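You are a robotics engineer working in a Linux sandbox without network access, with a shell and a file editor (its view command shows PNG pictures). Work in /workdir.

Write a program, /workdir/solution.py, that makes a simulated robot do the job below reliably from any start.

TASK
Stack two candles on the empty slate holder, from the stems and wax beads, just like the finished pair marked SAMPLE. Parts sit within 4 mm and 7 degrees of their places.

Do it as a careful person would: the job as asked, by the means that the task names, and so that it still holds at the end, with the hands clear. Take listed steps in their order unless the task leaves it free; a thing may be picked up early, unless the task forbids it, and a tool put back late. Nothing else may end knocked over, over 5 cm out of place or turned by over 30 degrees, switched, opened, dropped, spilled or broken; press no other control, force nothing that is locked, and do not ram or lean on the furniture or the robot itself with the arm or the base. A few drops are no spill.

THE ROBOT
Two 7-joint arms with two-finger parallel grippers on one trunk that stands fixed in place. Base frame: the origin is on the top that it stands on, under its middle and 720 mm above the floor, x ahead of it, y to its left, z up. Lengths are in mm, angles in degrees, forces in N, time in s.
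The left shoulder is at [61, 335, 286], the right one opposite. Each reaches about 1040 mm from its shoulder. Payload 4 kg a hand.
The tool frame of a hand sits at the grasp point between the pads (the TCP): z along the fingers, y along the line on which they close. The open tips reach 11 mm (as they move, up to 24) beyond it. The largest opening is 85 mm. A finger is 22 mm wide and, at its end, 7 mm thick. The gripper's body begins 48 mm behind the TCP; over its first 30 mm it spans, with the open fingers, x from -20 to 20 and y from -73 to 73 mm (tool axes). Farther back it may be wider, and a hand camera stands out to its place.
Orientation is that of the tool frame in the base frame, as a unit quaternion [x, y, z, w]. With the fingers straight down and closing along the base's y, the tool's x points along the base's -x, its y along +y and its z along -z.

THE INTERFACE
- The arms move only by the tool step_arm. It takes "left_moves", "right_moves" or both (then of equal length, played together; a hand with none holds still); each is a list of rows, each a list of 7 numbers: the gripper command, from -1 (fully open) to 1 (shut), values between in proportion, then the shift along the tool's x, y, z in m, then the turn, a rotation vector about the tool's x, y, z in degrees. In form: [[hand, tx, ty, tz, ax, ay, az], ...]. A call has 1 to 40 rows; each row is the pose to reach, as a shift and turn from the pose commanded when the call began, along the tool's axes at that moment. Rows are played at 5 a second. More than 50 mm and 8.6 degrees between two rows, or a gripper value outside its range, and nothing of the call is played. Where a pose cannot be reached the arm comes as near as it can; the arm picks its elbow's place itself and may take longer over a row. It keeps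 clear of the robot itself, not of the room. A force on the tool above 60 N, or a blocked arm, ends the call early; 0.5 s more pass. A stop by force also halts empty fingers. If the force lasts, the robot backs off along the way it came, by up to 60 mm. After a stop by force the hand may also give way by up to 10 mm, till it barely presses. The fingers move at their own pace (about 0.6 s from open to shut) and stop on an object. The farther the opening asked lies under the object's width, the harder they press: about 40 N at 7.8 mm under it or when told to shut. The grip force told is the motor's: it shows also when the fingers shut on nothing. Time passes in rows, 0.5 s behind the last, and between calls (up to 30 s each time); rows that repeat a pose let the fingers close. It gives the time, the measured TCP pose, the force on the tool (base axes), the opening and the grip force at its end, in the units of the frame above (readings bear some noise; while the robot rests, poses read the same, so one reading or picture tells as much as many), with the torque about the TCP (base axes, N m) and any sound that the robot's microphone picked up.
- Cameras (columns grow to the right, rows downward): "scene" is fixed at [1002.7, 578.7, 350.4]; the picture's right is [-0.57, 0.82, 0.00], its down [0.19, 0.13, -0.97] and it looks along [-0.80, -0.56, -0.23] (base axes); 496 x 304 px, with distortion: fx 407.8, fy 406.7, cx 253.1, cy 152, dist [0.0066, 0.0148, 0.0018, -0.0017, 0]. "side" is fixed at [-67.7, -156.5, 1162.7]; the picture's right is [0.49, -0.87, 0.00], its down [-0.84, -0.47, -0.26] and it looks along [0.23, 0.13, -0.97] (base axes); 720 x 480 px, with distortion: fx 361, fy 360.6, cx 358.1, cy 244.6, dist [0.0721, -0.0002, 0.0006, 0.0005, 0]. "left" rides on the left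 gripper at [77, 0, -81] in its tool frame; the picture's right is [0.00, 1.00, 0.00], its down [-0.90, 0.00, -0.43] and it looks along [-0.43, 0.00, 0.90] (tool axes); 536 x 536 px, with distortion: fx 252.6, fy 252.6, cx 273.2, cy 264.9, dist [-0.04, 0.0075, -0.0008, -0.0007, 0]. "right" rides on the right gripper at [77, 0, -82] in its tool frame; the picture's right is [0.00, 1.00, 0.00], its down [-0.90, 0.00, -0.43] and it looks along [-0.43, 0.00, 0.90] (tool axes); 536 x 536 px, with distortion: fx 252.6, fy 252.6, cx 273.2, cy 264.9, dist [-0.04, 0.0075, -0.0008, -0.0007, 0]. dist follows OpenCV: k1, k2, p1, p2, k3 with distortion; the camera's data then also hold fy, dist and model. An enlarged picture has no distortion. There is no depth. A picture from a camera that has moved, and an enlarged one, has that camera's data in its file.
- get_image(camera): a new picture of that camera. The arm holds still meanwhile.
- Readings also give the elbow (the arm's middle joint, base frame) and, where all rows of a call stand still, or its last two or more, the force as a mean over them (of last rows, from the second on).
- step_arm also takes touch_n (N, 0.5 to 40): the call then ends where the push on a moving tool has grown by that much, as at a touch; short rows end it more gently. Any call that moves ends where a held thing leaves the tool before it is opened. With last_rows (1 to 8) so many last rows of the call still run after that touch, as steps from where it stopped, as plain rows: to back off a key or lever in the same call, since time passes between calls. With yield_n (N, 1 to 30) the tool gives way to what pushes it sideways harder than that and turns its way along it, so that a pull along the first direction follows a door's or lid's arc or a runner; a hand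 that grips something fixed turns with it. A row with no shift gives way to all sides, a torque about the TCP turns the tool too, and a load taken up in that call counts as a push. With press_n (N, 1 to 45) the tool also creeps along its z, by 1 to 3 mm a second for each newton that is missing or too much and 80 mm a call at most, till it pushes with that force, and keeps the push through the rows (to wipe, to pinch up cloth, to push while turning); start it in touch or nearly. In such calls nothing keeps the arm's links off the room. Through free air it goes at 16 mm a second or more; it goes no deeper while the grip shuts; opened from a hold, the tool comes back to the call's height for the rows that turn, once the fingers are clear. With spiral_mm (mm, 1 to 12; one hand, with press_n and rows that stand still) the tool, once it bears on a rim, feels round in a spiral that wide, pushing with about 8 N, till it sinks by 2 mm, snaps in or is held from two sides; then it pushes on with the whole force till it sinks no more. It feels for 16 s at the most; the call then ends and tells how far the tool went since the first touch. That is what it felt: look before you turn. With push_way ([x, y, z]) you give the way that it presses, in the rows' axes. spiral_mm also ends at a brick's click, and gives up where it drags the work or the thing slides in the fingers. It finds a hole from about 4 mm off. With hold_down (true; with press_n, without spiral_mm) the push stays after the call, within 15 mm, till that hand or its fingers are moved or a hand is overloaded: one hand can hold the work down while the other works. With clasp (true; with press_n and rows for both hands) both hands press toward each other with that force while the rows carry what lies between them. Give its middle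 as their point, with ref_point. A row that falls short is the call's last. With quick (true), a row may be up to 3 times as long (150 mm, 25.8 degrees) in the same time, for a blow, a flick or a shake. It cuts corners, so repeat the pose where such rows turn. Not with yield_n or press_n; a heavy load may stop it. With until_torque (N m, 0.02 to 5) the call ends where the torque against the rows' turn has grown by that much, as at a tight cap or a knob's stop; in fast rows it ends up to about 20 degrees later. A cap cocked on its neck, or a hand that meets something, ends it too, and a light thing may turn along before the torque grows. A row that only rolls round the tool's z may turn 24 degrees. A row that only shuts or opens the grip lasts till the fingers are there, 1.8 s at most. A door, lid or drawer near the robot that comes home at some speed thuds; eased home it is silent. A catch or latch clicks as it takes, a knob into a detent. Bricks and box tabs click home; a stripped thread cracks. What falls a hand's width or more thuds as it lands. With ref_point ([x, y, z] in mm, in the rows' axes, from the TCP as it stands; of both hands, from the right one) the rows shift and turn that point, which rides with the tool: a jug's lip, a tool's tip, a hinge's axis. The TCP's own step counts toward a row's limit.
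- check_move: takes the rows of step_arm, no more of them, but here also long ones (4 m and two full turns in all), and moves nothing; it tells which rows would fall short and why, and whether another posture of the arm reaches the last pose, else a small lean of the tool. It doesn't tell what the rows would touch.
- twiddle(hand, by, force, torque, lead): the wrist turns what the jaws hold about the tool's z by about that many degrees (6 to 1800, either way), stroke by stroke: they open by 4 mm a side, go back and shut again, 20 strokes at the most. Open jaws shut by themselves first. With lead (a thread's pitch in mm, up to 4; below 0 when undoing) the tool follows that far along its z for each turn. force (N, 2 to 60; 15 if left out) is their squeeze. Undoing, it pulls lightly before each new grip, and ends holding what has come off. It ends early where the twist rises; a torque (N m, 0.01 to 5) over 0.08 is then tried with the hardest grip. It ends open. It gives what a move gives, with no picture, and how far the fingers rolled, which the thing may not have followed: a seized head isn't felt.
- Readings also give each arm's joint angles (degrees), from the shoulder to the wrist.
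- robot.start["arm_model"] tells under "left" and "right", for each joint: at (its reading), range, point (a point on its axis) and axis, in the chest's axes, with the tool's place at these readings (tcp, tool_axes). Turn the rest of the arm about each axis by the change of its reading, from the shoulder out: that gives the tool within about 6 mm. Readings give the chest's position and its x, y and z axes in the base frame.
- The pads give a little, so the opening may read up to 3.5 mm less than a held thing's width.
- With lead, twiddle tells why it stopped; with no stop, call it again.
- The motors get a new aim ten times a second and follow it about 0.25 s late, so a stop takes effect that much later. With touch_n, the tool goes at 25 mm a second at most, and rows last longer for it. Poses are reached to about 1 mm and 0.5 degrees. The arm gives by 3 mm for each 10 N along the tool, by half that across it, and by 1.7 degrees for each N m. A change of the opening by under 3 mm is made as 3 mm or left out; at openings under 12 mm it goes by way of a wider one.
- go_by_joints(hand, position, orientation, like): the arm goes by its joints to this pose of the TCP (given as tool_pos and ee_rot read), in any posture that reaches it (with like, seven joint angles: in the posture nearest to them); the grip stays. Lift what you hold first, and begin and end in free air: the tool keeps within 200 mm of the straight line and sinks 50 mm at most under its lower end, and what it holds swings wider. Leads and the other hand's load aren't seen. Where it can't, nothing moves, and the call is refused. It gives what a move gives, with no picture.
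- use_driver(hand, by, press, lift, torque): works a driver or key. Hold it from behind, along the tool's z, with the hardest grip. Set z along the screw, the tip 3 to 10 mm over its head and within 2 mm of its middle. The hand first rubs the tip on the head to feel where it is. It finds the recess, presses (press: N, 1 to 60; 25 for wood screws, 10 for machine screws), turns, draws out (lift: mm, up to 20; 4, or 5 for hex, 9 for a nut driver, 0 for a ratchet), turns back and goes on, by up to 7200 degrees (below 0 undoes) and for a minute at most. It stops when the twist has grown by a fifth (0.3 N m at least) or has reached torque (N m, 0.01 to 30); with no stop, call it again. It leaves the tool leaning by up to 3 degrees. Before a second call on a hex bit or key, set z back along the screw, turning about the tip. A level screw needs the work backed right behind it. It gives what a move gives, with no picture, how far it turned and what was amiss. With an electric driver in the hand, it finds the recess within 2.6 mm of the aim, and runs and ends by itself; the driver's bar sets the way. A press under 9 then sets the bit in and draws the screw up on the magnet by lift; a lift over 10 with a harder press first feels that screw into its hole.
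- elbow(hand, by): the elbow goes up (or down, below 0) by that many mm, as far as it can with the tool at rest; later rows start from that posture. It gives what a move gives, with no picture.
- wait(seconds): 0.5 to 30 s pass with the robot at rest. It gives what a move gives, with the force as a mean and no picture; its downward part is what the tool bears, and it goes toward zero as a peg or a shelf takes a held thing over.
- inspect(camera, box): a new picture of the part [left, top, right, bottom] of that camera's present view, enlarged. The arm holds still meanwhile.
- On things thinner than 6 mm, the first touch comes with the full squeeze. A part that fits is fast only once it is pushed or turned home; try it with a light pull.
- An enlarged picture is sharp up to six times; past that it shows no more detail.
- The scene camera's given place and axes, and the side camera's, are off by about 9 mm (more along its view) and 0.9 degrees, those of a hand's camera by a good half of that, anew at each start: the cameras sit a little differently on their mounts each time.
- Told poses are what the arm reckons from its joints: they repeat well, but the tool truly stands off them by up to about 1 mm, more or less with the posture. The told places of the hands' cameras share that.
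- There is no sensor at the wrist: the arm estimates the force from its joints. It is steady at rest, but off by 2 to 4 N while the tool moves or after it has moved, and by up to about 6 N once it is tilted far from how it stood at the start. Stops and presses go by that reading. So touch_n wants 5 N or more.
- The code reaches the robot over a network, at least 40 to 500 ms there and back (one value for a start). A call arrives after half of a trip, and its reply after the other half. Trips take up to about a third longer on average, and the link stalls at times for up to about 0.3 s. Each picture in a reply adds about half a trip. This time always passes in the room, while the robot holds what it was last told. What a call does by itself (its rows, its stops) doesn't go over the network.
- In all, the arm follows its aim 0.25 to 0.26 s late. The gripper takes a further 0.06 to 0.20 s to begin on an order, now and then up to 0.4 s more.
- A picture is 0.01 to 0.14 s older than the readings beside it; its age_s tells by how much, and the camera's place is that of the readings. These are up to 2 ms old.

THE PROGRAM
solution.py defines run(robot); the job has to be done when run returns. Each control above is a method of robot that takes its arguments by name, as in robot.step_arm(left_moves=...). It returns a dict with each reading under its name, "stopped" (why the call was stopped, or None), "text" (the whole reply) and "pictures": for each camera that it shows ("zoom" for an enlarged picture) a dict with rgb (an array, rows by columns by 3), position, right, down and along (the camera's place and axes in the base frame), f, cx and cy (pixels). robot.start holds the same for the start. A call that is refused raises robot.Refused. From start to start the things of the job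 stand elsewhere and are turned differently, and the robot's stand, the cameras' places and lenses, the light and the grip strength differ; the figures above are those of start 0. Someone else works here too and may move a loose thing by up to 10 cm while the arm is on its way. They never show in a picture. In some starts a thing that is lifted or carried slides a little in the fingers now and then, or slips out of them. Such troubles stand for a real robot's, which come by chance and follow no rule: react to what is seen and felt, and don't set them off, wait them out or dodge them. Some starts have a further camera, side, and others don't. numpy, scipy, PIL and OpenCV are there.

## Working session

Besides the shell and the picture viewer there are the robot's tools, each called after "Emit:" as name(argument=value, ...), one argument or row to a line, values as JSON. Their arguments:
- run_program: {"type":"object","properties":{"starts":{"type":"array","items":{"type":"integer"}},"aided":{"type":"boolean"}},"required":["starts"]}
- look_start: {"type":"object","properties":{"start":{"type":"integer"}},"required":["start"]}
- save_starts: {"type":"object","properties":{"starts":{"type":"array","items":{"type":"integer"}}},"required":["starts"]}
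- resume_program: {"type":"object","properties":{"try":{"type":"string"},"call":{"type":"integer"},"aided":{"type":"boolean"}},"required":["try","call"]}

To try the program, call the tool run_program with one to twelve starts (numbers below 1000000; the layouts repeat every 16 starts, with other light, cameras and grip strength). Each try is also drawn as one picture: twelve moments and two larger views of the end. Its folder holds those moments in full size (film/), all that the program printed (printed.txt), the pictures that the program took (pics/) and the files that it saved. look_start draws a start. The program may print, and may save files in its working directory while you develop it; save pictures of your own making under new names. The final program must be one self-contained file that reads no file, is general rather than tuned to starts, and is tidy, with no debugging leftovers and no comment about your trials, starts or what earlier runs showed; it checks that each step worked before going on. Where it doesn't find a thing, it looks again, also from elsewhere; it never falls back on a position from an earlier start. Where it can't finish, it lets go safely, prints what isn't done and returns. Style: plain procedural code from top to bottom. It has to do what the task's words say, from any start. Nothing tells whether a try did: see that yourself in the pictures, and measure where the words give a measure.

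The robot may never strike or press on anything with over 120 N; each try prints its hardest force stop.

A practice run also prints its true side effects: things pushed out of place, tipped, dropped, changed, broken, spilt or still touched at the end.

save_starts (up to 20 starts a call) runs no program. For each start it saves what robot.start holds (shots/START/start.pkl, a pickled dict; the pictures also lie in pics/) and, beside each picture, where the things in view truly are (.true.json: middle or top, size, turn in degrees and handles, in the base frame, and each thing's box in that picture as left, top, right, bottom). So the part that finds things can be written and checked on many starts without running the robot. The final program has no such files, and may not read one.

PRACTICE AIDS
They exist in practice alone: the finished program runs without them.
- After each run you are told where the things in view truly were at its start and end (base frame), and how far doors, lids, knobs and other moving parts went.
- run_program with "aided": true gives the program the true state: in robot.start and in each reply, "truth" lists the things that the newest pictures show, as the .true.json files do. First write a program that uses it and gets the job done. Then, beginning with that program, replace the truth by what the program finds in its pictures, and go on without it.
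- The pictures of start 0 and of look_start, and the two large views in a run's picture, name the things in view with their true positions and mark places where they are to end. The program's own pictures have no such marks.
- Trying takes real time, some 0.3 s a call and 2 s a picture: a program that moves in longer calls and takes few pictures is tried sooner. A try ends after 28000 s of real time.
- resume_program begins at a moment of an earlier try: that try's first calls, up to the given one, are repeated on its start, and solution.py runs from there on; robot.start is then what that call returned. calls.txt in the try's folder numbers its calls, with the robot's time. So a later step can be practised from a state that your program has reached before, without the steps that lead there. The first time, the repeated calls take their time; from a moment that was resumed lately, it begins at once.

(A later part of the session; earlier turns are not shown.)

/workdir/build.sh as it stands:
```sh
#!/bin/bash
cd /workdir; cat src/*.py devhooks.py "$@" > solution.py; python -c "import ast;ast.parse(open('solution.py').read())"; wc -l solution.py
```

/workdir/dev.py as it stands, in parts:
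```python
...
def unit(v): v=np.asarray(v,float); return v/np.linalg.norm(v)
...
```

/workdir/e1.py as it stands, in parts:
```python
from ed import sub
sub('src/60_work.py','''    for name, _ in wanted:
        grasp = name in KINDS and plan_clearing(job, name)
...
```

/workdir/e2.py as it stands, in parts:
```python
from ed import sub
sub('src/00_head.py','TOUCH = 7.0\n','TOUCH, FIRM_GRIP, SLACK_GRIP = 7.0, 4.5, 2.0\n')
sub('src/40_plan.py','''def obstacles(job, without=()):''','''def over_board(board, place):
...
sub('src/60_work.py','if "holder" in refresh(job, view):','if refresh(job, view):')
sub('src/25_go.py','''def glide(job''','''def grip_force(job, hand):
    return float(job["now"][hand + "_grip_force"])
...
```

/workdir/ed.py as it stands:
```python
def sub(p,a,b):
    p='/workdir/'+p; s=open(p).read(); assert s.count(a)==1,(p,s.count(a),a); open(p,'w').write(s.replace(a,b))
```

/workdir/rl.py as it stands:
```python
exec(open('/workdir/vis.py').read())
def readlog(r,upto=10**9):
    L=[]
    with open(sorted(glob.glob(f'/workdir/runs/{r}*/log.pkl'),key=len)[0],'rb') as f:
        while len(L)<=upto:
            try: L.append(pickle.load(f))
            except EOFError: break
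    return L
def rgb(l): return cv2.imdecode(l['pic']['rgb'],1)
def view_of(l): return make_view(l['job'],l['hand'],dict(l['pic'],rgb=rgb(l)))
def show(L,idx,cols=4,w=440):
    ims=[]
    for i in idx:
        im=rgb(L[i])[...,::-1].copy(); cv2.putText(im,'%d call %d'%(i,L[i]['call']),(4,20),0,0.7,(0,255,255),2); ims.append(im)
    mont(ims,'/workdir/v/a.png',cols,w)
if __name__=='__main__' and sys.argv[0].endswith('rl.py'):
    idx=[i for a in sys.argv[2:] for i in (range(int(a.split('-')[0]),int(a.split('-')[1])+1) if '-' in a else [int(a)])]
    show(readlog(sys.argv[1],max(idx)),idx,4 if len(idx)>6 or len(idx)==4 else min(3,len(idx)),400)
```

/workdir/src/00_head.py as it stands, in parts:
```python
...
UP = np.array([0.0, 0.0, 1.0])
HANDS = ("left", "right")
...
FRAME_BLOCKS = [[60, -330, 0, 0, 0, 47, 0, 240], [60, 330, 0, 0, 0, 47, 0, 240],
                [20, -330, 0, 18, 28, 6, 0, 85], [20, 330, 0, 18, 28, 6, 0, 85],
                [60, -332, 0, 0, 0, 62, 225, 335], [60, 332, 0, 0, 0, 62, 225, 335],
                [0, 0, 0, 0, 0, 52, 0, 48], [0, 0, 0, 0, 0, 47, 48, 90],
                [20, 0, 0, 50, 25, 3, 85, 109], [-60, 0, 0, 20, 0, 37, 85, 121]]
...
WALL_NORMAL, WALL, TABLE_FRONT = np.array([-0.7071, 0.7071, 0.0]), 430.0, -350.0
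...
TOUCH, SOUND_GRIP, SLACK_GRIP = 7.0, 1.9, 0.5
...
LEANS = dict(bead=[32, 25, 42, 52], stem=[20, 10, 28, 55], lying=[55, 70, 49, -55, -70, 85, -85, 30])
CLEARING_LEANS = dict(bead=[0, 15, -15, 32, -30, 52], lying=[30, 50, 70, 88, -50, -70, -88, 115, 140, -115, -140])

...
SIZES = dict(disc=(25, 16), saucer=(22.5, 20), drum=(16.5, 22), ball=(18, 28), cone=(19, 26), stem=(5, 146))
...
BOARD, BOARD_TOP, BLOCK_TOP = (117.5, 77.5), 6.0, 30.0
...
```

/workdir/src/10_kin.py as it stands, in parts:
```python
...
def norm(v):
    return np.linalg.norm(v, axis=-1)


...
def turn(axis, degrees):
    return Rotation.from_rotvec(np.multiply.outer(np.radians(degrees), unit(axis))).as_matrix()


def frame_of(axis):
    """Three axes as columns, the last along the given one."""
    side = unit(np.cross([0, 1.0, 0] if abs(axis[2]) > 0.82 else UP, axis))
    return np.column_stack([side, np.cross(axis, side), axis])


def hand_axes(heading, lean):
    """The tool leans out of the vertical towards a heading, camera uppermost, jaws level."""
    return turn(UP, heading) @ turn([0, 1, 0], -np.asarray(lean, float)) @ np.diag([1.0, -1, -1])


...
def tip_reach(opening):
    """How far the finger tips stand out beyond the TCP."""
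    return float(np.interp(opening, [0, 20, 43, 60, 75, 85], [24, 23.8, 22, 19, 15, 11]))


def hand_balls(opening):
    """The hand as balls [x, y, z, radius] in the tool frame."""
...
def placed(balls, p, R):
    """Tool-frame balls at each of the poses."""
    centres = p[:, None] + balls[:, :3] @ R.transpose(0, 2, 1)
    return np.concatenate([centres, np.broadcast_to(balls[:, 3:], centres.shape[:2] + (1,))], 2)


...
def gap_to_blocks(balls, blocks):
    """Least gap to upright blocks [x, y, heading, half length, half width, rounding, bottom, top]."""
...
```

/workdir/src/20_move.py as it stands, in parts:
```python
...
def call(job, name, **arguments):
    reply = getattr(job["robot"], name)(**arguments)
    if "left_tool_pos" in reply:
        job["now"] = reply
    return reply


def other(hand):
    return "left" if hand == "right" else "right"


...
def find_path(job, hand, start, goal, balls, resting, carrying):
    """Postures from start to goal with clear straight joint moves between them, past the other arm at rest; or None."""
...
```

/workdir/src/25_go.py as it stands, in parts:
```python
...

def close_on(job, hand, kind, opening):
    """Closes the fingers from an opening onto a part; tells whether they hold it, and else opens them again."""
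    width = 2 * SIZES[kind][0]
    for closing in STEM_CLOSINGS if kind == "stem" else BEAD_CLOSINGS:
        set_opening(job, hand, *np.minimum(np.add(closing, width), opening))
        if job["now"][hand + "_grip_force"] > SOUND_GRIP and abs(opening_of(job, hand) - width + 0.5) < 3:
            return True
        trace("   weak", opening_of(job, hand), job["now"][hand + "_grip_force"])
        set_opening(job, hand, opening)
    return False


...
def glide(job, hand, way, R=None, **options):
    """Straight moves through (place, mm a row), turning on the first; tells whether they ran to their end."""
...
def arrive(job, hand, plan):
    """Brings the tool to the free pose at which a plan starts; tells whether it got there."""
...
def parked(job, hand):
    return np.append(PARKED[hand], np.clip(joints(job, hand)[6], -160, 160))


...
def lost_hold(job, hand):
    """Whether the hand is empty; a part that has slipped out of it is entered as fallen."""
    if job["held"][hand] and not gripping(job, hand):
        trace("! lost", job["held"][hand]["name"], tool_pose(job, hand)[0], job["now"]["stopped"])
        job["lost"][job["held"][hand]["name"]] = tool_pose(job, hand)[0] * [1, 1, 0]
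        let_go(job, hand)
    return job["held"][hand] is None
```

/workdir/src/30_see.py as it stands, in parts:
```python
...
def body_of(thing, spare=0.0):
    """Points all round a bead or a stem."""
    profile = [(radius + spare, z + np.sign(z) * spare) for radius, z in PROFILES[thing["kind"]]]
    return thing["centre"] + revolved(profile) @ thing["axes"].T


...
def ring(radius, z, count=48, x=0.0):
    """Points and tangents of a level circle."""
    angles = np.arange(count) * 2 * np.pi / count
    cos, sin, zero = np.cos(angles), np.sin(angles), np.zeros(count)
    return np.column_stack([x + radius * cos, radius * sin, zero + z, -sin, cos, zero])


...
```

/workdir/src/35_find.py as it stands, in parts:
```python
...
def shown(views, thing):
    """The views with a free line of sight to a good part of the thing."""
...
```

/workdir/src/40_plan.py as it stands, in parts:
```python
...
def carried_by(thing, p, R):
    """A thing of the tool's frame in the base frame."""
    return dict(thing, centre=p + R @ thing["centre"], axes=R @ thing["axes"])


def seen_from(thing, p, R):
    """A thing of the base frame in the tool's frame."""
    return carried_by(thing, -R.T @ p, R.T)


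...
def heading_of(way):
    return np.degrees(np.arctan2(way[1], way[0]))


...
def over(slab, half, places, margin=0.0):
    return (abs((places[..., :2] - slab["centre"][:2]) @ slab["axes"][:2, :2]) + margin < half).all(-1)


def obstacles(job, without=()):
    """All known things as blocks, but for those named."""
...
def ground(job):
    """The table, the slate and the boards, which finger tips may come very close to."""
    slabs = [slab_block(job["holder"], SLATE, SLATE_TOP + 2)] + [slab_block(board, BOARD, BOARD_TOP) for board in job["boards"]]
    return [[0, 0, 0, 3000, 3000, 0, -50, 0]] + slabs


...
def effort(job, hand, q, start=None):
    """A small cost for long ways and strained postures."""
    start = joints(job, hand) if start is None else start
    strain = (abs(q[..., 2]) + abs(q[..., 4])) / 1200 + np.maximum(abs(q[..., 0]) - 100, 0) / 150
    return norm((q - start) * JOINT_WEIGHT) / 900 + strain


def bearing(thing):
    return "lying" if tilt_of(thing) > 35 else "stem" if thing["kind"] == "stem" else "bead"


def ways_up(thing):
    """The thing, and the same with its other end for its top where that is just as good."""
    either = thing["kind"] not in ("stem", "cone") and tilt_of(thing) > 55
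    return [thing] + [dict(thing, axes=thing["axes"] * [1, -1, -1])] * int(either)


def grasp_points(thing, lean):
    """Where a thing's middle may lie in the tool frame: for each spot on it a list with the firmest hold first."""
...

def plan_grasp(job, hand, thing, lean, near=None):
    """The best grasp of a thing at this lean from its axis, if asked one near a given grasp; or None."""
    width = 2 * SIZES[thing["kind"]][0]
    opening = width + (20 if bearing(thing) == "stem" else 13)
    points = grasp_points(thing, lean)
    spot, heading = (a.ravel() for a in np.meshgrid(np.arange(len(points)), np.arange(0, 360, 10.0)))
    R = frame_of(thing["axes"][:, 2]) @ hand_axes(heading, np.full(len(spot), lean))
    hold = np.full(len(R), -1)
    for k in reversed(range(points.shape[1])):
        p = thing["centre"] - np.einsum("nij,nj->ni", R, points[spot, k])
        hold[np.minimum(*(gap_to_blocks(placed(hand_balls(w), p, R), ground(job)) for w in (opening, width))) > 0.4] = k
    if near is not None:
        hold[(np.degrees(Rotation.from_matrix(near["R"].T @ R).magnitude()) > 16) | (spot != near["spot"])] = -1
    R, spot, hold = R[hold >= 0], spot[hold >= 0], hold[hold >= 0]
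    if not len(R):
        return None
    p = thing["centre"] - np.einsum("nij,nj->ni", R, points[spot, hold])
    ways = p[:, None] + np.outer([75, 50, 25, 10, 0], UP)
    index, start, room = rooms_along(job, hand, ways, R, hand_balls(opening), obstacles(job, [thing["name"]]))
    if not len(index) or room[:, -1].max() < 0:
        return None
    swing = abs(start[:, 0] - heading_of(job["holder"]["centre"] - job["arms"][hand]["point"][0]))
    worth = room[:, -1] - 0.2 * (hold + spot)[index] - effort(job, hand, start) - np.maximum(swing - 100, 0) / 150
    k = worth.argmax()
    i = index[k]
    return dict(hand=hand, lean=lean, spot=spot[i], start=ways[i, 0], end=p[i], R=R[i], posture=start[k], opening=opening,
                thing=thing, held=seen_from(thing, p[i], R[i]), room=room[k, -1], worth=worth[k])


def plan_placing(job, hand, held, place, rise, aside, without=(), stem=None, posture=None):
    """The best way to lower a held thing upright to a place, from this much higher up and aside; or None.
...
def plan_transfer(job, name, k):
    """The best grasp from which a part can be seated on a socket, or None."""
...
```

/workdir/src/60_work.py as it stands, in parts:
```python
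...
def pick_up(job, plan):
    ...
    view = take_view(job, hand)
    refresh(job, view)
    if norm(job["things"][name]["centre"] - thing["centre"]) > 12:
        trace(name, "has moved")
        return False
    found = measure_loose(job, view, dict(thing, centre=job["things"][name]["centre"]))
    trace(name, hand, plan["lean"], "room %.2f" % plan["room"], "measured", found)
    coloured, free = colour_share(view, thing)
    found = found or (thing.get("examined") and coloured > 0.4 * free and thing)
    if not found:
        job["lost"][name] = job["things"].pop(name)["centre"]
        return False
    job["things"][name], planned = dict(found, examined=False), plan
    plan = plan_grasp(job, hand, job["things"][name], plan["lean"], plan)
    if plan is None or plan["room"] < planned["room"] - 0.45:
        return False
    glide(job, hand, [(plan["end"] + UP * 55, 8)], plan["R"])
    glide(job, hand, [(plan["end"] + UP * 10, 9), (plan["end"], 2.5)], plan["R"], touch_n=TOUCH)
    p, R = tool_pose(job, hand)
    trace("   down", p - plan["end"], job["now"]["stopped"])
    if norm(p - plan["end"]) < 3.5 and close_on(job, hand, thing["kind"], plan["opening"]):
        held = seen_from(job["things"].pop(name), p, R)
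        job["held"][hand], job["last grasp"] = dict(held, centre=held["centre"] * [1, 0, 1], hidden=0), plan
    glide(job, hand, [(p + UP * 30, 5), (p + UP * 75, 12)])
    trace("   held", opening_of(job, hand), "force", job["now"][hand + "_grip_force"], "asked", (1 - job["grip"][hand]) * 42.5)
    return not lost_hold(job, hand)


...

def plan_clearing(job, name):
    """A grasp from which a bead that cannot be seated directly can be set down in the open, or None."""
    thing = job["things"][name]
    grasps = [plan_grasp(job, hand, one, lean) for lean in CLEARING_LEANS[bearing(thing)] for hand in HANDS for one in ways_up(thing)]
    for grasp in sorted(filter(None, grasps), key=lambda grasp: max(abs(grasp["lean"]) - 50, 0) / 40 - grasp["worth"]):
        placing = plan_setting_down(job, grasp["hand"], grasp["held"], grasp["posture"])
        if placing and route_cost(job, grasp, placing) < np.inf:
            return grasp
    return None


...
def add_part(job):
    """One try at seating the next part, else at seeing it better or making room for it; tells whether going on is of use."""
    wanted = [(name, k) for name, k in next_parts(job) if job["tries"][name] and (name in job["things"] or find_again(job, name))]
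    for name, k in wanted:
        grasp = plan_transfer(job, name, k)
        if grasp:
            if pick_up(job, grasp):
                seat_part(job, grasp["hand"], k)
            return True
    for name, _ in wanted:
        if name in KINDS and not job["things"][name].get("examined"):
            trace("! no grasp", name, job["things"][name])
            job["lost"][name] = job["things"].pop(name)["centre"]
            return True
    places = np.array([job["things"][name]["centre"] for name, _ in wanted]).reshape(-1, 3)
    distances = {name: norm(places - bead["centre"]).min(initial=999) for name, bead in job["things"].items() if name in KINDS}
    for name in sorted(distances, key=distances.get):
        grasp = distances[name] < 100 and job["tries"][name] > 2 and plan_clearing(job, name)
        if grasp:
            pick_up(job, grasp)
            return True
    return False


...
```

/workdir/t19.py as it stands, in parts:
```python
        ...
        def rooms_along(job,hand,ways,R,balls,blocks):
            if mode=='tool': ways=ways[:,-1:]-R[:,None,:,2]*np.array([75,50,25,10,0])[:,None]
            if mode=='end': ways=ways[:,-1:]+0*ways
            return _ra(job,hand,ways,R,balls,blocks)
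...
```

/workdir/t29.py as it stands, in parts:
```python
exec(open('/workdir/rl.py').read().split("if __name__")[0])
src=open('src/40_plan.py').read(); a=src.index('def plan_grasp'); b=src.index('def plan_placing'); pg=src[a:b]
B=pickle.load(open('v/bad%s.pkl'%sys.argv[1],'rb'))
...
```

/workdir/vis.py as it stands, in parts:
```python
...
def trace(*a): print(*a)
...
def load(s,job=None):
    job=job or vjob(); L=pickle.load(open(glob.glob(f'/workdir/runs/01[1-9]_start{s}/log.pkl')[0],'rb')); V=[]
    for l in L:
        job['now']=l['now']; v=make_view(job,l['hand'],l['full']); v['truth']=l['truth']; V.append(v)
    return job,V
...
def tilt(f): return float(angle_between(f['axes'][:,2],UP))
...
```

```bash
cd /workdir && cat > push.py <<'EOF'
def lanes_from(job, bead):
    """Shifts along which a bead can slide freely, those that end with most room round it first."""
    radius, floor = SIZES[bead["kind"]][0], body_of(bead)[:, 2].min()
    shifts = ring(1.0, 0.0, 36)[:, None, :3] * np.arange(0, 131, 10.0)[:, None]
    places = np.concatenate([bead["centre"] + shifts, np.full(shifts.shape[:2] + (1,), radius)], 2)[:, :, None]
    blocks = FRAME_BLOCKS + obstacles(job, [bead["name"]])
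    low = gap_to_blocks(places, [[*block[:6], 0, 99] for block in blocks + ground(job) if block[6] < 40 and block[7] > floor + 3])
    room = gap_to_blocks(places, [[*block[:5], block[5] + min(block[7], 90) / 3, 0, 99] for block in blocks])
    free = np.cumprod((low > np.minimum(low[:, :1], 3) - 1) & (places[:, :, 0, :3] @ WALL_NORMAL > TABLE_FRONT + 100), 1) > 0
    worth = np.where(free, np.minimum(room, 35) - room[:, :1] - norm(shifts) / 15, 0)
    return [shifts[k, worth[k].argmax()] for k in np.argsort(-worth.max(1)) if worth[k].max() > 4]


def plan_push(job, name):
    """A way to push a bead out of a tight spot with the finger tips, or None."""
    bead = job["things"][name]
    for shift in lanes_from(job, bead):
        plans = []
        for hand, opening, turns in [(hand, *style) for hand in HANDS for style in ((12, (0, 180)), (0, range(0, 360, 30)))]:
            headings, leans = (a.ravel() for a in np.meshgrid(heading_of(shift) + np.array(turns), [0, 20, -20, 40, -40, 55]))
            R, balls = hand_axes(headings, leans), hand_balls(opening)
            tips = placed(balls, np.zeros((len(R), 3)), R)
            rise = max(bead["centre"][2] - 6, BOARD_TOP + 3) - (tips[..., 2] - tips[..., 3]).min(1)
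            low = tips[..., 2] - tips[..., 3] + rise[:, None] < body_of(bead)[:, 2].max()
            back = np.where(low, tips[..., :3] @ unit(shift) + tips[..., 3], -99).max(1) + SIZES[bead["kind"]][0]
            p = bead["centre"] * [1, 1, 0] + np.outer(rise, UP) - np.outer(back, unit(shift))
            run_up = unit(shift) * -6
            ways = p[:, None] + [run_up + UP * 60, run_up + UP * 30, run_up, shift / 3, shift * 2 / 3, shift, shift + UP * 60]
            index, start, room = rooms_along(job, hand, ways, R, balls, obstacles(job, [name]))
            worth = np.where(room[:, -1] > 0, room[:, -1] + opening / 20 - abs(leans[index]) / 150 - effort(job, hand, start), -9)
            if len(index) and worth.max() > -9:
                k = worth.argmax()
                plans.append(dict(hand=hand, opening=opening, way=ways[index[k]], start=ways[index[k], 0], R=R[index[k]], posture=start[k], worth=worth[k],
                   shift=shift, lean=leans[index[k]], turn=headings[index[k]]-heading_of(shift), room=room[k,-1]))
        if plans:
            return max(plans, key=lambda plan: plan["worth"])
    return None
EOF
cat > t30.py <<'EOF'
exec(open('/workdir/rl.py').read().split("if __name__")[0])
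if 'plan_push' not in globals(): exec(open('push.py').read())
for r,job,name,k in pickle.load(open('v/bad%s.pkl'%sys.argv[1],'rb')):
    th=job['things'][name]; out='%s %s %s %d lanes %d:'%(r,name,th['centre'].round(),round(tilt(th)),len(lanes_from(job,th)))
    for n in range(3):
        t0=time.time(); P=plan_push(job,name)
        if not P: out+=' none'; break
        th['centre']=th['centre']+P['shift']
        if not any(over(b,BOARD,th['centre']) for b in job['boards']): th['centre'][2]-=body_of(th)[:,2].min()
        out+=' %s o%d %s lean%d turn%d room%.1f %.0fs'%(P['hand'][0],P['opening'],P['shift'][:2].round(),P['lean'],P['turn'],P['room'],time.time()-t0)
        if plan_transfer(job,name,k) or plan_clearing(job,name): out+=' SOLVED'; break
    print(out,flush=True)
EOF
export OMP_NUM_THREADS=1; (timeout 560 python t30.py 1 > v/o1 2>&1 &  timeout 560 python t30.py 2 > v/o2 2>&1; wait); cat v/o1 v/o2
```

```text
041_start34 orange [ 59. -40.  17.] 90 lanes 20: none
041_start34 pink [  21. -239.   20.] 0 lanes 11: none
041_start35 brown [59. 42. 13.] 0 lanes 14: none
041_start35 green [241. 110.  23.] 90 lanes 10: l o0 [-58. -69.] lean0 turn90 room0.4 1s SOLVED
041_start37 pink [ 40. -81.  18.] 65 lanes 8: none
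041_start37 white [  51. -257.   14.] 0 lanes 17: none
041_start39 white [ 43. -65.   8.] 0 lanes 20: none
041_start41 pink [  99. -138.   18.] 88 lanes 15: l o0 [-32.  38.] lean0 turn30 room0.8 0s SOLVED
041_start41 yellow [67. 33. 10.] 0 lanes 14: none
042_start42 purple [ 89. -16.  10.] 0 lanes 8: none
042_start43 orange [ 54. -69.  17.] 90 lanes 15: none
042_start44 green [-15. -69.  17.] 90 lanes 18: none
042_start44 red [-79.  19.  13.] 0 lanes 24: none
042_start45 pink [-23. -69.  18.] 65 lanes 19: none
040_start40 green [ 102. -131.   17.] 90 lanes 2: l o0 [-39.  46.] lean-20 turn60 room0.2 0s SOLVED
040_start40 orange [ 133. -311.   17.] 90 lanes 0: none
```

```bash
cd /workdir && cat > t31.py <<'EOF'
exec(open('/workdir/rl.py').read().split("if __name__")[0])
def anygrasp(job,hand,th,slant,rolls):
    out=[]
    opening=2*SIZES[th['kind']][0]+10; tip=tip_reach(opening-10)
    for lean in (0,15,30,45,60,72):
        h,ro=(a.ravel() for a in np.meshgrid(np.arange(0,360,15.),rolls))
        R=hand_axes(h,np.full(len(h),lean))@turn(UP,ro)
        p=th['centre']-R[:,:,2]*(tip-5)
        g=gap_to_blocks(placed(hand_balls(opening),p,R),ground(job)); lift=np.maximum(1-g,0); p=p+np.outer(lift,UP)
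        ok=(lift<8)&(abs(R[:,2,1])<0.45); p,R,h,ro=p[ok],R[ok],h[ok],ro[ok]
        if not len(p): continue
        ways = p[:, None] + np.outer([18, 18, 18, 9, 0], UP) - R[:, None, :, 2] * np.array([60, 30, 0, 0, 0])[:, None] if slant else p[:, None] + np.outer([75, 50, 25, 10, 0], UP)
        index,start,room=rooms_along(job,hand,ways,R,hand_balls(opening),obstacles(job,[th['name']]))
        if len(index) and room[:,-1].max()>0: k=room[:,-1].argmax(); out.append('%s%d/%d:%.1f'%(hand[0],lean,ro[index[k]],room[k,-1]))
    return out
for r,job,name,k in pickle.load(open('v/bad%s.pkl'%sys.argv[1],'rb')):
    th=job['things'][name]; print(r,name,th['centre'].round(),round(tilt(th)))
    for slant,rolls in ((0,[0.,180]),(1,[0.,180]),(0,np.arange(0,360,22.5)),(1,np.arange(0,360,22.5))):
        o=sum([anygrasp(job,h,th,slant,rolls) for h in HANDS],[])
        if o: print('    slant',slant,'rolls',len(rolls),*o[:8],flush=True)
EOF
export OMP_NUM_THREADS=1; (timeout 560 python t31.py 1 > v/o1 2>&1 &  timeout 560 python t31.py 2 > v/o2 2>&1; wait); cat v/o1 v/o2
```

```text
041_start34 orange [ 59. -40.  17.] 90
    slant 1 rolls 16 l30/45:0.1 r30/45:0.1
041_start34 pink [  21. -239.   20.] 0
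    slant 0 rolls 16 l15/90:0.2 l30/135:0.4 l45/337:0.0 l60/337:0.2 r30/45:0.2 r45/337:0.0 r60/337:0.2
    slant 1 rolls 16 l15/67:0.4 l30/135:0.4 l45/337:0.0 l60/337:0.2 r45/337:0.0 r60/337:0.2
041_start35 brown [59. 42. 13.] 0
    slant 1 rolls 2 l45/180:0.4 l60/0:0.2 r30/180:0.3 r45/180:0.4 r60/0:0.2
    slant 1 rolls 16 l30/337:0.4 l45/157:0.4 l60/337:0.4 r30/337:0.4 r45/157:0.4 r60/22:0.4
041_start35 green [241. 110.  23.] 90
    slant 0 rolls 2 l0/0:0.7 l15/0:0.6 l30/180:0.4 l45/0:0.4 r0/180:0.7 r15/0:0.7 r30/0:0.4 r45/0:0.4
    slant 1 rolls 2 l0/0:0.7 l15/0:0.6 l30/180:0.4 l45/0:0.4 r0/180:0.7 r15/0:0.7 r30/0:0.4 r45/0:0.4
    slant 0 rolls 16 l0/225:0.7 l15/90:0.7 l30/22:0.6 l45/202:0.5 l60/22:0.3 r0/225:0.7 r15/315:0.8 r30/135:0.8
    slant 1 rolls 16 l0/135:0.7 l15/90:0.7 l30/22:0.6 l45/202:0.5 l60/22:0.3 r0/225:0.7 r15/315:0.8 r30/135:0.8
041_start37 pink [ 40. -81.  18.] 65
    slant 0 rolls 16 l15/112:0.3 l30/135:0.4 r15/112:0.1
    slant 1 rolls 16 l15/112:0.3 l30/135:0.2 r15/112:0.1
041_start37 white [  51. -257.   14.] 0
    slant 0 rolls 16 l30/225:0.4
    slant 1 rolls 16 l30/225:0.6
041_start39 white [ 43. -65.   8.] 0
    slant 0 rolls 16 l15/45:0.1 l30/135:0.0
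    slant 1 rolls 16 l15/45:0.1 l30/135:0.0
041_start41 pink [  99. -138.   18.] 88
    slant 0 rolls 2 l0/0:1.0 l15/0:1.0 l30/180:0.7 l45/0:0.2 r15/0:0.5
    slant 1 rolls 2 l0/0:1.0 l15/0:1.0 l30/180:0.7 l45/0:0.2 r15/0:0.5
    slant 0 rolls 16 l0/0:1.0 l15/0:1.0 l30/135:1.0 l45/337:1.0 l60/337:0.2 r15/22:1.0 r30/135:0.6 r45/337:0.2
    slant 1 rolls 16 l0/0:1.0 l15/0:1.0 l30/135:1.0 l45/337:1.0 l60/337:0.2 r15/67:1.0 r30/135:0.2 r45/337:0.2
041_start41 yellow [67. 33. 10.] 0
    slant 0 rolls 2 r30/180:0.0 r45/180:0.1 r60/0:0.1
    slant 1 rolls 2 l30/180:0.0 l45/180:0.5 l60/0:0.1 r30/0:0.5 r45/180:0.5 r60/0:0.1
    slant 0 rolls 16 l45/337:0.1 r30/180:0.0 r45/157:0.1 r60/0:0.1
    slant 1 rolls 16 l30/202:0.0 l45/180:0.5 l60/0:0.1 r30/0:0.5 r45/202:0.6 r60/0:0.1
042_start42 purple [ 89. -16.  10.] 0
042_start43 orange [ 54. -69.  17.] 90
    slant 0 rolls 16 l15/135:0.4 l30/135:0.5
    slant 1 rolls 16 l15/135:0.4 l30/135:0.3
042_start44 green [-15. -69.  17.] 90
    slant 0 rolls 2 l30/0:0.2
    slant 1 rolls 2 l30/0:0.2
    slant 0 rolls 16 l30/0:0.2 l45/157:0.3
    slant 1 rolls 16 l30/0:0.2
042_start44 red [-79.  19.  13.] 0
042_start45 pink [-23. -69.  18.] 65
    slant 0 rolls 2 l15/180:0.1 l30/180:0.3 l45/0:0.3
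    slant 1 rolls 2 l15/180:0.1 l30/180:0.3
    slant 0 rolls 16 l15/225:0.3 l30/180:0.3 l45/0:0.3 r45/157:0.2
    slant 1 rolls 16 l15/225:0.3 l30/180:0.3 l45/157:0.2 r45/157:0.2
040_start40 green [ 102. -131.   17.] 90
    slant 0 rolls 2 l0/0:0.1 l15/180:0.6 l30/180:0.8 l45/180:0.6 r45/180:0.0
    slant 1 rolls 2 l0/180:0.1 l15/180:0.6 l30/180:0.8 l45/180:0.6 r45/180:0.0
    slant 0 rolls 16 l0/90:0.1 l15/157:0.9 l30/135:1.0 l45/157:1.0 l60/337:0.6 r15/247:0.2 r30/135:0.3 r45/202:0.4
    slant 1 rolls 16 l0/180:0.1 l15/157:0.9 l30/135:1.0 l45/157:1.0 l60/337:0.6 r15/247:0.2 r45/202:0.4 r60/337:0.2
040_start40 orange [ 133. -311.   17.] 90
    slant 0 rolls 2 l30/180:0.5 l45/180:0.8 l60/0:0.4 r45/180:0.8 r60/0:0.4
    slant 1 rolls 2 l30/180:0.8 l45/180:0.8 l60/0:0.4 r45/0:0.8 r60/0:0.4
    slant 0 rolls 16 l30/202:0.6 l45/180:0.8 l60/22:0.6 r45/180:0.8 r60/22:0.6
    slant 1 rolls 16 l15/135:0.0 l30/180:0.8 l45/180:0.8 l60/22:0.6 r45/0:0.8 r60/22:0.6
```

```bash
cd /workdir && python - <<'EOF'
from ed import sub
P='src/40_plan.py'
sub(P,'''def plan_grasp(job, hand, thing, lean, near=None):
    """The best grasp of a thing at this lean from its axis, if asked one near a given grasp; or None."""
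    width = 2 * SIZES[thing["kind"]][0]
    opening = width + (20 if bearing(thing) == "stem" else 13)
    points = grasp_points(thing, lean)
    spot, heading = (a.ravel() for a in np.meshgrid(np.arange(len(points)), np.arange(0, 360, 10.0)))
    R = frame_of(thing["axes"][:, 2]) @ hand_axes(heading, np.full(len(spot), lean))
    hold''','''def grasp_choices(thing, lean, rough):
    """The grasp points, and for each choice of grasp its spot among them and the tool's axes.

    The jaws close across the thing's axis, but for a rough grasp: that takes a bead from any side, only to move it."""
    if not rough:
        points = grasp_points(thing, lean)
        spot, heading = (a.ravel() for a in np.meshgrid(np.arange(len(points)), np.arange(0, 360, 10.0)))
        return points, spot, frame_of(thing["axes"][:, 2]) @ hand_axes(heading, np.full(len(spot), lean))
    tip = tip_reach(2 * SIZES[thing["kind"]][0])
    points = np.array([[[x, 0, tip - depth] for depth in (9, 5, 2.5)] for x in (-3, 3)])
    heading, roll = (a.ravel() for a in np.meshgrid(np.arange(0, 360, 15.0), np.arange(0, 360, 22.5)))
    R = hand_axes(heading, np.full(len(heading), lean)) @ turn(UP, roll)
    R = R[abs(R[:, 2, 1]) < 0.4]
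    return points, (R[:, 2, 0] < 0).astype(int), R


def plan_grasp(job, hand, thing, lean, rough=False, near=None):
    """The best grasp of a thing at this lean, if asked one near a given grasp; or None."""
    width, height = np.multiply(SIZES[thing["kind"]], [2, 1])
    opening = width + (20 if bearing(thing) == "stem" else 11 if rough else 13)
    points, spot, R = grasp_choices(thing, lean, rough)
    hold''')
sub(P,'''    return dict(hand=hand, lean=lean, spot=spot[i], start=ways[i, 0], end=p[i], R=R[i], posture=start[k], opening=opening,
                thing=thing, held=seen_from(thing, p[i], R[i]), room=room[k, -1], worth=worth[k])
''','''    return dict(hand=hand, lean=lean, rough=rough, spot=spot[i], start=ways[i, 0], end=p[i], R=R[i], posture=start[k],
                opening=opening, widths=np.arange(width + 5, height - 3, -5) if rough else [width], room=room[k, -1],
                worth=worth[k], thing=thing, held=seen_from(dict(thing, axes=np.eye(3)) if rough else thing, p[i], R[i]))
''')
W='src/60_work.py'
sub(W,'''(thing.get("examined") and coloured > 0.4 * free and thing)''','''(thing.get("examined") and (coloured > 0.4 * free or not shown([view], thing)) and thing)''')
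sub(W,'''plan["lean"], plan)''','''plan["lean"], plan["rough"], plan)''')
sub(W,'''    if norm(p - plan["end"]) < 3.5 and close_on(job, hand, thing["kind"], plan["opening"]):
        held = seen_from(job["things"].pop(name), p, R)
''','''    if norm(p - plan["end"]) < 3.5 and any(close_on(job, hand, thing["kind"], width, plan["opening"]) for width in plan["widths"]):
        del job["things"][name]
        held = seen_from(carried_by(plan["held"], plan["end"], plan["R"]), p, R)
''')
sub(W,'''    thing = job["things"][name]
    grasps = [plan_grasp(job, hand, one, lean) for lean in CLEARING_LEANS[bearing(thing)] for hand in HANDS for one in ways_up(thing)]
''','''    thing = job["things"][name]
    grasps = [plan_grasp(job, hand, one, lean, rough) for lean in CLEARING_LEANS["rough" if rough else bearing(thing)]
              for hand in HANDS for one in ([thing] if rough else ways_up(thing))]
''')
sub(W,'def plan_clearing(job, name):','def plan_clearing(job, name, rough):')
sub(W,'''job["tries"][name] > 2 and plan_clearing(job, name)''','''job["tries"][name] > 2 and (plan_clearing(job, name, False) or plan_clearing(job, name, True))''')
sub('src/00_head.py','''115, 140, -115, -140])''','''115, 140, -115, -140],
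                      rough=[8, 15, 22, 30, 40, 50])''')
sub('src/25_go.py','''def close_on(job, hand, kind, opening):
    """Closes the fingers from an opening onto a part; tells whether they hold it, and else opens them again."""
    width = 2 * SIZES[kind][0]
''','''def close_on(job, hand, kind, width, opening):
    """Closes the fingers from an opening onto a part so wide; tells whether they hold it, and else opens them again."""
''')
EOF
sed -i 's/plan_clearing(job,name)/(plan_clearing(job,name,False) or plan_clearing(job,name,True))/' t28.py
cat > t32.py <<'EOF'
exec(open('/workdir/rl.py').read().split("if __name__")[0])
import resource
for r,job,name,k in pickle.load(open('v/bad%s.pkl'%sys.argv[1],'rb')):
    th=job['things'][name]; t0=time.time(); g=plan_clearing(job,name,True); t1=time.time()
    path=g and find_path(job,g['hand'],parked(job,g['hand']),g['posture'],hand_balls(g['opening']),parked(job,other(g['hand'])),False)
    print(r,name,th['centre'].round(),round(tilt(th)),g and (g['hand'],g['lean'],'room %.1f'%g['room'],'jaw %.2f'%g['R'][2,1],g['held']['centre'],path is not None),'%.0fs'%(t1-t0),resource.getrusage(0).ru_maxrss//1024,flush=True)
EOF
export OMP_NUM_THREADS=1; (timeout 560 python t32.py 1 > v/o1 2>&1 &  timeout 560 python t32.py 2 > v/o2 2>&1; wait); cat v/o1 v/o2
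```

```text
041_start34 orange [ 59. -40.  17.] 90 None 3s 136
041_start34 pink [  21. -239.   20.] 0 ('right', 30, 'room 0.1', 'jaw -0.35', array([-3.  ,  0.  , 20.05]), True) 4s 136
041_start35 brown [59. 42. 13.] 0 None 2s 136
041_start35 green [241. 110.  23.] 90 ('right', 8, 'room 0.8', 'jaw -0.14', array([-3.  , -0.  , 13.78]), True) 9s 136
041_start37 pink [ 40. -81.  18.] 65 ('left', 30, 'room 0.6', 'jaw -0.35', array([ 3.  ,  0.  , 17.55]), True) 4s 136
041_start37 white [  51. -257.   14.] 0 None 1s 136
041_start39 white [ 43. -65.   8.] 0 ('left', 22, 'room 0.1', 'jaw 0.00', array([-3.  , -0.  , 15.76]), True) 3s 136
041_start41 pink [  99. -138.   18.] 88 ('right', 15, 'room 1.0', 'jaw -0.10', array([-3.  ,  0.  , 13.55]), True) 5s 136
041_start41 yellow [67. 33. 10.] 0 ('right', 50, 'room 0.1', 'jaw 0.00', array([-3.  ,  0.  , 16.65]), True) 2s 138
042_start42 purple [ 89. -16.  10.] 0 ('right', 15, 'room 0.1', 'jaw -0.18', array([-3.  ,  0.  , 19.15]), True) 2s 129
042_start43 orange [ 54. -69.  17.] 90 ('left', 22, 'room 0.1', 'jaw 0.26', array([-3.  , -0.  , 13.78]), True) 3s 134
042_start44 green [-15. -69.  17.] 90 ('left', 30, 'room 0.0', 'jaw 0.00', array([-3.  , -0.  , 13.78]), True) 4s 135
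042_start44 red [-79.  19.  13.] 0 None 2s 135
042_start45 pink [-23. -69.  18.] 65 ('left', 40, 'room 0.1', 'jaw 0.00', array([-3.  , -0.  , 13.55]), True) 4s 136
040_start40 green [ 102. -131.   17.] 90 ('left', 22, 'room 1.0', 'jaw 0.35', array([-3.  ,  0.  , 17.78]), True) 3s 136
040_start40 orange [ 133. -311.   17.] 90 ('right', 50, 'room 0.6', 'jaw 0.00', array([-3.  ,  0.  , 13.78]), True) 3s 136
```

```bash
cd /workdir && cat > roughhook.py <<'EOF'

# ---- dev: beads are tipped towards the mast on purpose, then only a rough grasp is allowed
_seat = seat_part; _transfer = plan_transfer; _clearing = plan_clearing; _pick = pick_up
_TIPPED = {}; _R = np.random.default_rng()
_WHICH = set(_R.choice(["pink", "green", "red", "orange", "teal", "brown"], 3, replace=False)) | {_R.choice(["yellow", "purple", "white"])}
def seat_part(job, hand, k):
    held = job["held"][hand]
    if held["name"] in _WHICH and held["name"] not in _TIPPED:
        _TIPPED[held["name"]] = 0
        for n in range(40):
            spot = turn(UP, _R.uniform(-150, 60))[:, 0] * _R.uniform(88, 115) + UP * 38
            tipped = dict(held, axes=turn([0, 1, 0], _R.choice([-60., 60, -45, 45]) if held["kind"] not in ("disc", "saucer") else 0.) @ held["axes"])
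            plan = gap_to_blocks(np.append(spot * [1, 1, 0.3], 28)[None], obstacles(job)) > 0 and plan_placing(job, hand, tipped, spot, 60, 0)
            if plan and plan["room"] > 0.8 and arrive(job, hand, plan):
                glide(job, hand, [(plan["end"], 5)], touch_n=TOUCH)
                way = -unit(spot * [1, 1, 0]) @ plan["R"] * 0.004; g = job["grip"][hand]
                call(job, "step_arm", **{hand + "_moves": [[g - 0.4, *(way * k), 0, 0, 0] for k in (1, 2, 3, 3, 3, 3)]})
                job["grip"][hand] = g - 0.4
                trace("! tipped", held["name"], spot)
                lost_hold(job, hand); glide(job, hand, [(plan["start"], 8)]); _TIPPED[held["name"]] = 1
                return False
            if not job["held"][hand]: return False
    return _seat(job, hand, k)
def plan_transfer(job, name, k): return None if _TIPPED.get(name) == 1 else _transfer(job, name, k)
def plan_clearing(job, name, rough):
    r = None if _TIPPED.get(name) == 1 and not rough else _clearing(job, name, rough)
    if rough: trace("! rough", name, bool(r), r and float(r["R"][2, 1] * 10), "plain", bool(_transfer(job, name, 0) or _clearing(job, name, False)))
    return r
def pick_up(job, plan):
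    r = _pick(job, plan)
    if r and plan["rough"]: _TIPPED[plan["thing"]["name"]] = 2
    return r
EOF
./build.sh roughhook.py
```

```text
1888 solution.py
```

Emit:
run_program(
  starts=[2,7,11,13],
  aided=true,
)

```text
start 2: the program ran to its end; ended at 1912 s after 705 calls; force stops 0; side effects: none; picture: runs/043_start2/film.png
truly, at the start (base frame, mm): slate holder middle [131.0, -136.0, 17.0], turned 18.0 degrees; wax stem middle [-180.0, -304.0, 79.0], turned 135.0 degrees; wax stem middle [304.0, 180.0, 79.0], turned 135.0 degrees; blue wax bead middle [399.0, 216.0, 8.0], turned 28.0 degrees; pink wax bead middle [-177.0, -421.0, 14.0], turned -31.0 degrees; yellow wax bead middle [-67.0, -161.0, 16.0], turned -172.0 degrees; green wax bead middle [194.0, 117.0, 17.0], turned -50.0 degrees; red wax bead middle [-55.0, -367.0, 16.0], turned -71.0 degrees; purple wax bead middle [-12.0, -264.0, 16.0], turned -50.0 degrees; orange wax bead middle [217.0, 182.0, 11.0], turned 100.0 degrees; white wax bead middle [241.0, 26.0, 14.0], turned 132.0 degrees; teal wax bead middle [-248.0, -225.0, 14.0], turned -162.0 degrees; brown wax bead middle [339.0, 29.0, 17.0], turned -171.0 degrees; right bead board middle [276.0, 92.0, 15.0], turned 45.0 degrees
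truly, at the end (base frame, mm): slate holder middle [131.0, -136.0, 17.0], turned 18.0 degrees; wax stem middle [186.0, -119.0, 89.0], turned 70.0 degrees; wax stem middle [76.0, -154.0, 89.0], turned 140.0 degrees; blue wax bead middle [75.0, -154.0, 42.0], turned 172.0 degrees; pink wax bead middle [75.0, -154.0, 64.0], turned -54.0 degrees; yellow wax bead middle [76.0, -154.0, 88.0], turned -165.0 degrees; green wax bead middle [76.0, -154.0, 109.0], turned -167.0 degrees; red wax bead middle [75.0, -155.0, 133.0], turned -158.0 degrees; purple wax bead middle [187.0, -119.0, 44.0], turned -80.0 degrees; orange wax bead middle [186.0, -119.0, 65.0], turned 138.0 degrees; white wax bead middle [187.0, -119.0, 84.0], turned 127.0 degrees; teal wax bead middle [187.0, -119.0, 106.0], turned 133.0 degrees; brown wax bead middle [186.0, -120.0, 133.0], turned -150.0 degrees
The sample shows, from the bottom up: [['blue', 'pink', 'yellow', 'green', 'red'], ['purple', 'orange', 'white', 'teal', 'brown']]
Both candles are stacked.
TRUTH n 12 worst off 1.9 tilt 0 z [42, 44, 64, 65, 84, 88, 89, 89, 106, 109, 133, 133]

start 7: the program ran to its end; ended at 1103 s after 454 calls; force stops 0; side effects: none; picture: runs/043_start7/film.png
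truly, at the start (base frame, mm): slate holder middle [129.0, -143.0, 17.0], turned 46.0 degrees; wax stem middle [-180.0, -304.0, 79.0], turned 135.0 degrees; wax stem middle [293.0, 170.0, 79.0], turned 134.0 degrees; blue wax bead middle [382.0, 224.0, 8.0], turned 59.0 degrees; pink wax bead middle [-83.0, -341.0, 20.0], turned 75.0 degrees; yellow wax bead middle [-67.0, -158.0, 16.0], turned -52.0 degrees; green wax bead middle [138.0, 79.0, 15.0], turned 111.0 degrees; red wax bead middle [-199.0, -411.0, 13.0], turned -135.0 degrees; purple wax bead middle [-4.0, -247.0, 16.0], turned 135.0 degrees; orange wax bead middle [178.0, 125.0, 14.0], turned -119.0 degrees; white wax bead middle [236.0, -23.0, 14.0], turned 160.0 degrees; teal wax bead middle [-226.0, -206.0, 14.0], turned 56.0 degrees; brown wax bead middle [324.0, 52.0, 19.0], turned -89.0 degrees; right bead board middle [263.0, 83.0, 15.0], turned 44.0 degrees
truly, at the end (base frame, mm): slate holder middle [129.0, -143.0, 17.0], turned 46.0 degrees; wax stem middle [89.0, -185.0, 89.0], turned 89.0 degrees; wax stem middle [168.0, -102.0, 89.0], turned -88.0 degrees; blue wax bead middle [89.0, -185.0, 42.0], turned -127.0 degrees; pink wax bead middle [89.0, -185.0, 64.0], turned 53.0 degrees; yellow wax bead middle [89.0, -185.0, 88.0], turned -74.0 degrees; green wax bead middle [83.0, 4.0, 11.0], turned -88.0 degrees; red wax bead middle [-199.0, -411.0, 13.0], turned -135.0 degrees; purple wax bead middle [168.0, -102.0, 44.0], turned -23.0 degrees; orange wax bead middle [169.0, -102.0, 65.0], turned -59.0 degrees; white wax bead middle [169.0, -102.0, 84.0], turned 167.0 degrees; teal wax bead middle [169.0, -103.0, 106.0], turned -2.0 degrees; brown wax bead middle [168.0, -102.0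, 133.0], turned -88.0 degrees
The sample shows, from the bottom up: [['blue', 'pink', 'yellow', 'green', 'red'], ['purple', 'orange', 'white', 'teal', 'brown']]
Not done, these parts are not seated: green, red
TRUTH n 12 worst off 366.0 tilt 180 z [11, 13, 42, 44, 64, 65, 84, 88, 89, 89, 106, 133]

start 11: the program ran to its end; ended at 2226 s after 921 calls; force stops 0; side effects: none; picture: runs/043_start11/film.png
truly, at the start (base frame, mm): slate holder middle [159.0, -116.0, 17.0], turned -64.0 degrees; wax stem middle [-180.0, -304.0, 79.0], turned 135.0 degrees; wax stem middle [304.0, 180.0, 79.0], turned 135.0 degrees; blue wax bead middle [467.0, 161.0, 8.0], turned 66.0 degrees; pink wax bead middle [-30.0, -270.0, 20.0], turned 66.0 degrees; yellow wax bead middle [-93.0, -179.0, 16.0], turned 68.0 degrees; green wax bead middle [113.0, 128.0, 11.0], turned 130.0 degrees; red wax bead middle [-6.0, -389.0, 13.0], turned 1.0 degrees; purple wax bead middle [-122.0, -283.0, 16.0], turned 42.0 degrees; orange wax bead middle [96.0, 50.0, 11.0], turned -36.0 degrees; white wax bead middle [269.0, 132.0, 14.0], turned 68.0 degrees; teal wax bead middle [-283.0, -325.0, 14.0], turned 8.0 degrees; brown wax bead middle [238.0, 10.0, 19.0], turned -44.0 degrees; right bead board middle [276.0, 92.0, 15.0], turned 45.0 degrees
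truly, at the end (base frame, mm): slate holder middle [159.0, -116.0, 17.0], turned -64.0 degrees; wax stem middle [184.0, -167.0, 89.0], turned 78.0 degrees; wax stem middle [134.0, -63.0, 89.0], turned -71.0 degrees; blue wax bead middle [185.0, -168.0, 42.0], turned 170.0 degrees; pink wax bead middle [185.0, -168.0, 64.0], turned 103.0 degrees; yellow wax bead middle [184.0, -167.0, 88.0], turned 31.0 degrees; green wax bead middle [185.0, -168.0, 109.0], turned -178.0 degrees; red wax bead middle [185.0, -168.0, 133.0], turned 67.0 degrees; purple wax bead middle [133.0, -64.0, 44.0], turned -26.0 degrees; orange wax bead middle [133.0, -64.0, 65.0], turned -39.0 degrees; white wax bead middle [134.0, -63.0, 84.0], turned 59.0 degrees; teal wax bead middle [135.0, -63.0, 106.0], turned 11.0 degrees; brown wax bead middle [57.0, -149.0, 14.0], turned -154.0 degrees
The sample shows, from the bottom up: [['blue', 'pink', 'yellow', 'green', 'red'], ['purple', 'orange', 'white', 'teal', 'brown']]
Not done, these parts are not seated: brown
TRUTH n 12 worst off 114.5 tilt 120 z [14, 42, 44, 64, 65, 84, 88, 89, 89, 106, 109, 133]

start 13: the program ran to its end; ended at 1568 s after 655 calls; force stops 0; side effects: none; picture: runs/043_start13/film.png
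truly, at the start (base frame, mm): slate holder middle [132.0, -100.0, 17.0], turned 93.0 degrees; wax stem middle [-180.0, -304.0, 79.0], turned 135.0 degrees; wax stem middle [304.0, 180.0, 79.0], turned 135.0 degrees; blue wax bead middle [479.0, 118.0, 8.0], turned 71.0 degrees; pink wax bead middle [-201.0, -410.0, 14.0], turned 2.0 degrees; yellow wax bead middle [-80.0, -135.0, 13.0], turned -139.0 degrees; green wax bead middle [147.0, 87.0, 15.0], turned -76.0 degrees; red wax bead middle [-126.0, -465.0, 13.0], turned 31.0 degrees; purple wax bead middle [-4.0, -200.0, 16.0], turned -103.0 degrees; orange wax bead middle [226.0, 192.0, 11.0], turned -103.0 degrees; white wax bead middle [246.0, 96.0, 14.0], turned 50.0 degrees; teal wax bead middle [-232.0, -200.0, 14.0], turned -6.0 degrees; brown wax bead middle [308.0, 42.0, 19.0], turned -50.0 degrees; right bead board middle [276.0, 92.0, 15.0], turned 45.0 degrees
truly, at the end (base frame, mm): slate holder middle [132.0, -100.0, 17.0], turned 93.0 degrees; wax stem middle [135.0, -159.0, 89.0], turned 94.0 degrees; wax stem middle [129.0, -43.0, 89.0], turned -58.0 degrees; blue wax bead middle [134.0, -159.0, 42.0], turned 176.0 degrees; pink wax bead middle [134.0, -159.0, 64.0], turned -17.0 degrees; yellow wax bead middle [135.0, -158.0, 88.0], turned -110.0 degrees; green wax bead middle [135.0, -159.0, 109.0], turned -105.0 degrees; red wax bead middle [135.0, -159.0, 133.0], turned 139.0 degrees; purple wax bead middle [129.0, -44.0, 44.0], turned -148.0 degrees; orange wax bead middle [129.0, -43.0, 65.0], turned 171.0 degrees; white wax bead middle [128.0, -43.0, 84.0], turned 40.0 degrees; teal wax bead middle [128.0, -42.0, 106.0], turned -66.0 degrees; brown wax bead middle [128.0, -43.0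, 133.0], turned -65.0 degrees
The sample shows, from the bottom up: [['blue', 'pink', 'yellow', 'green', 'red'], ['purple', 'orange', 'white', 'teal', 'brown']]
Both candles are stacked.
TRUTH n 12 worst off 1.9 tilt 180 z [42, 44, 64, 65, 84, 88, 89, 89, 106, 109, 133, 133]
```

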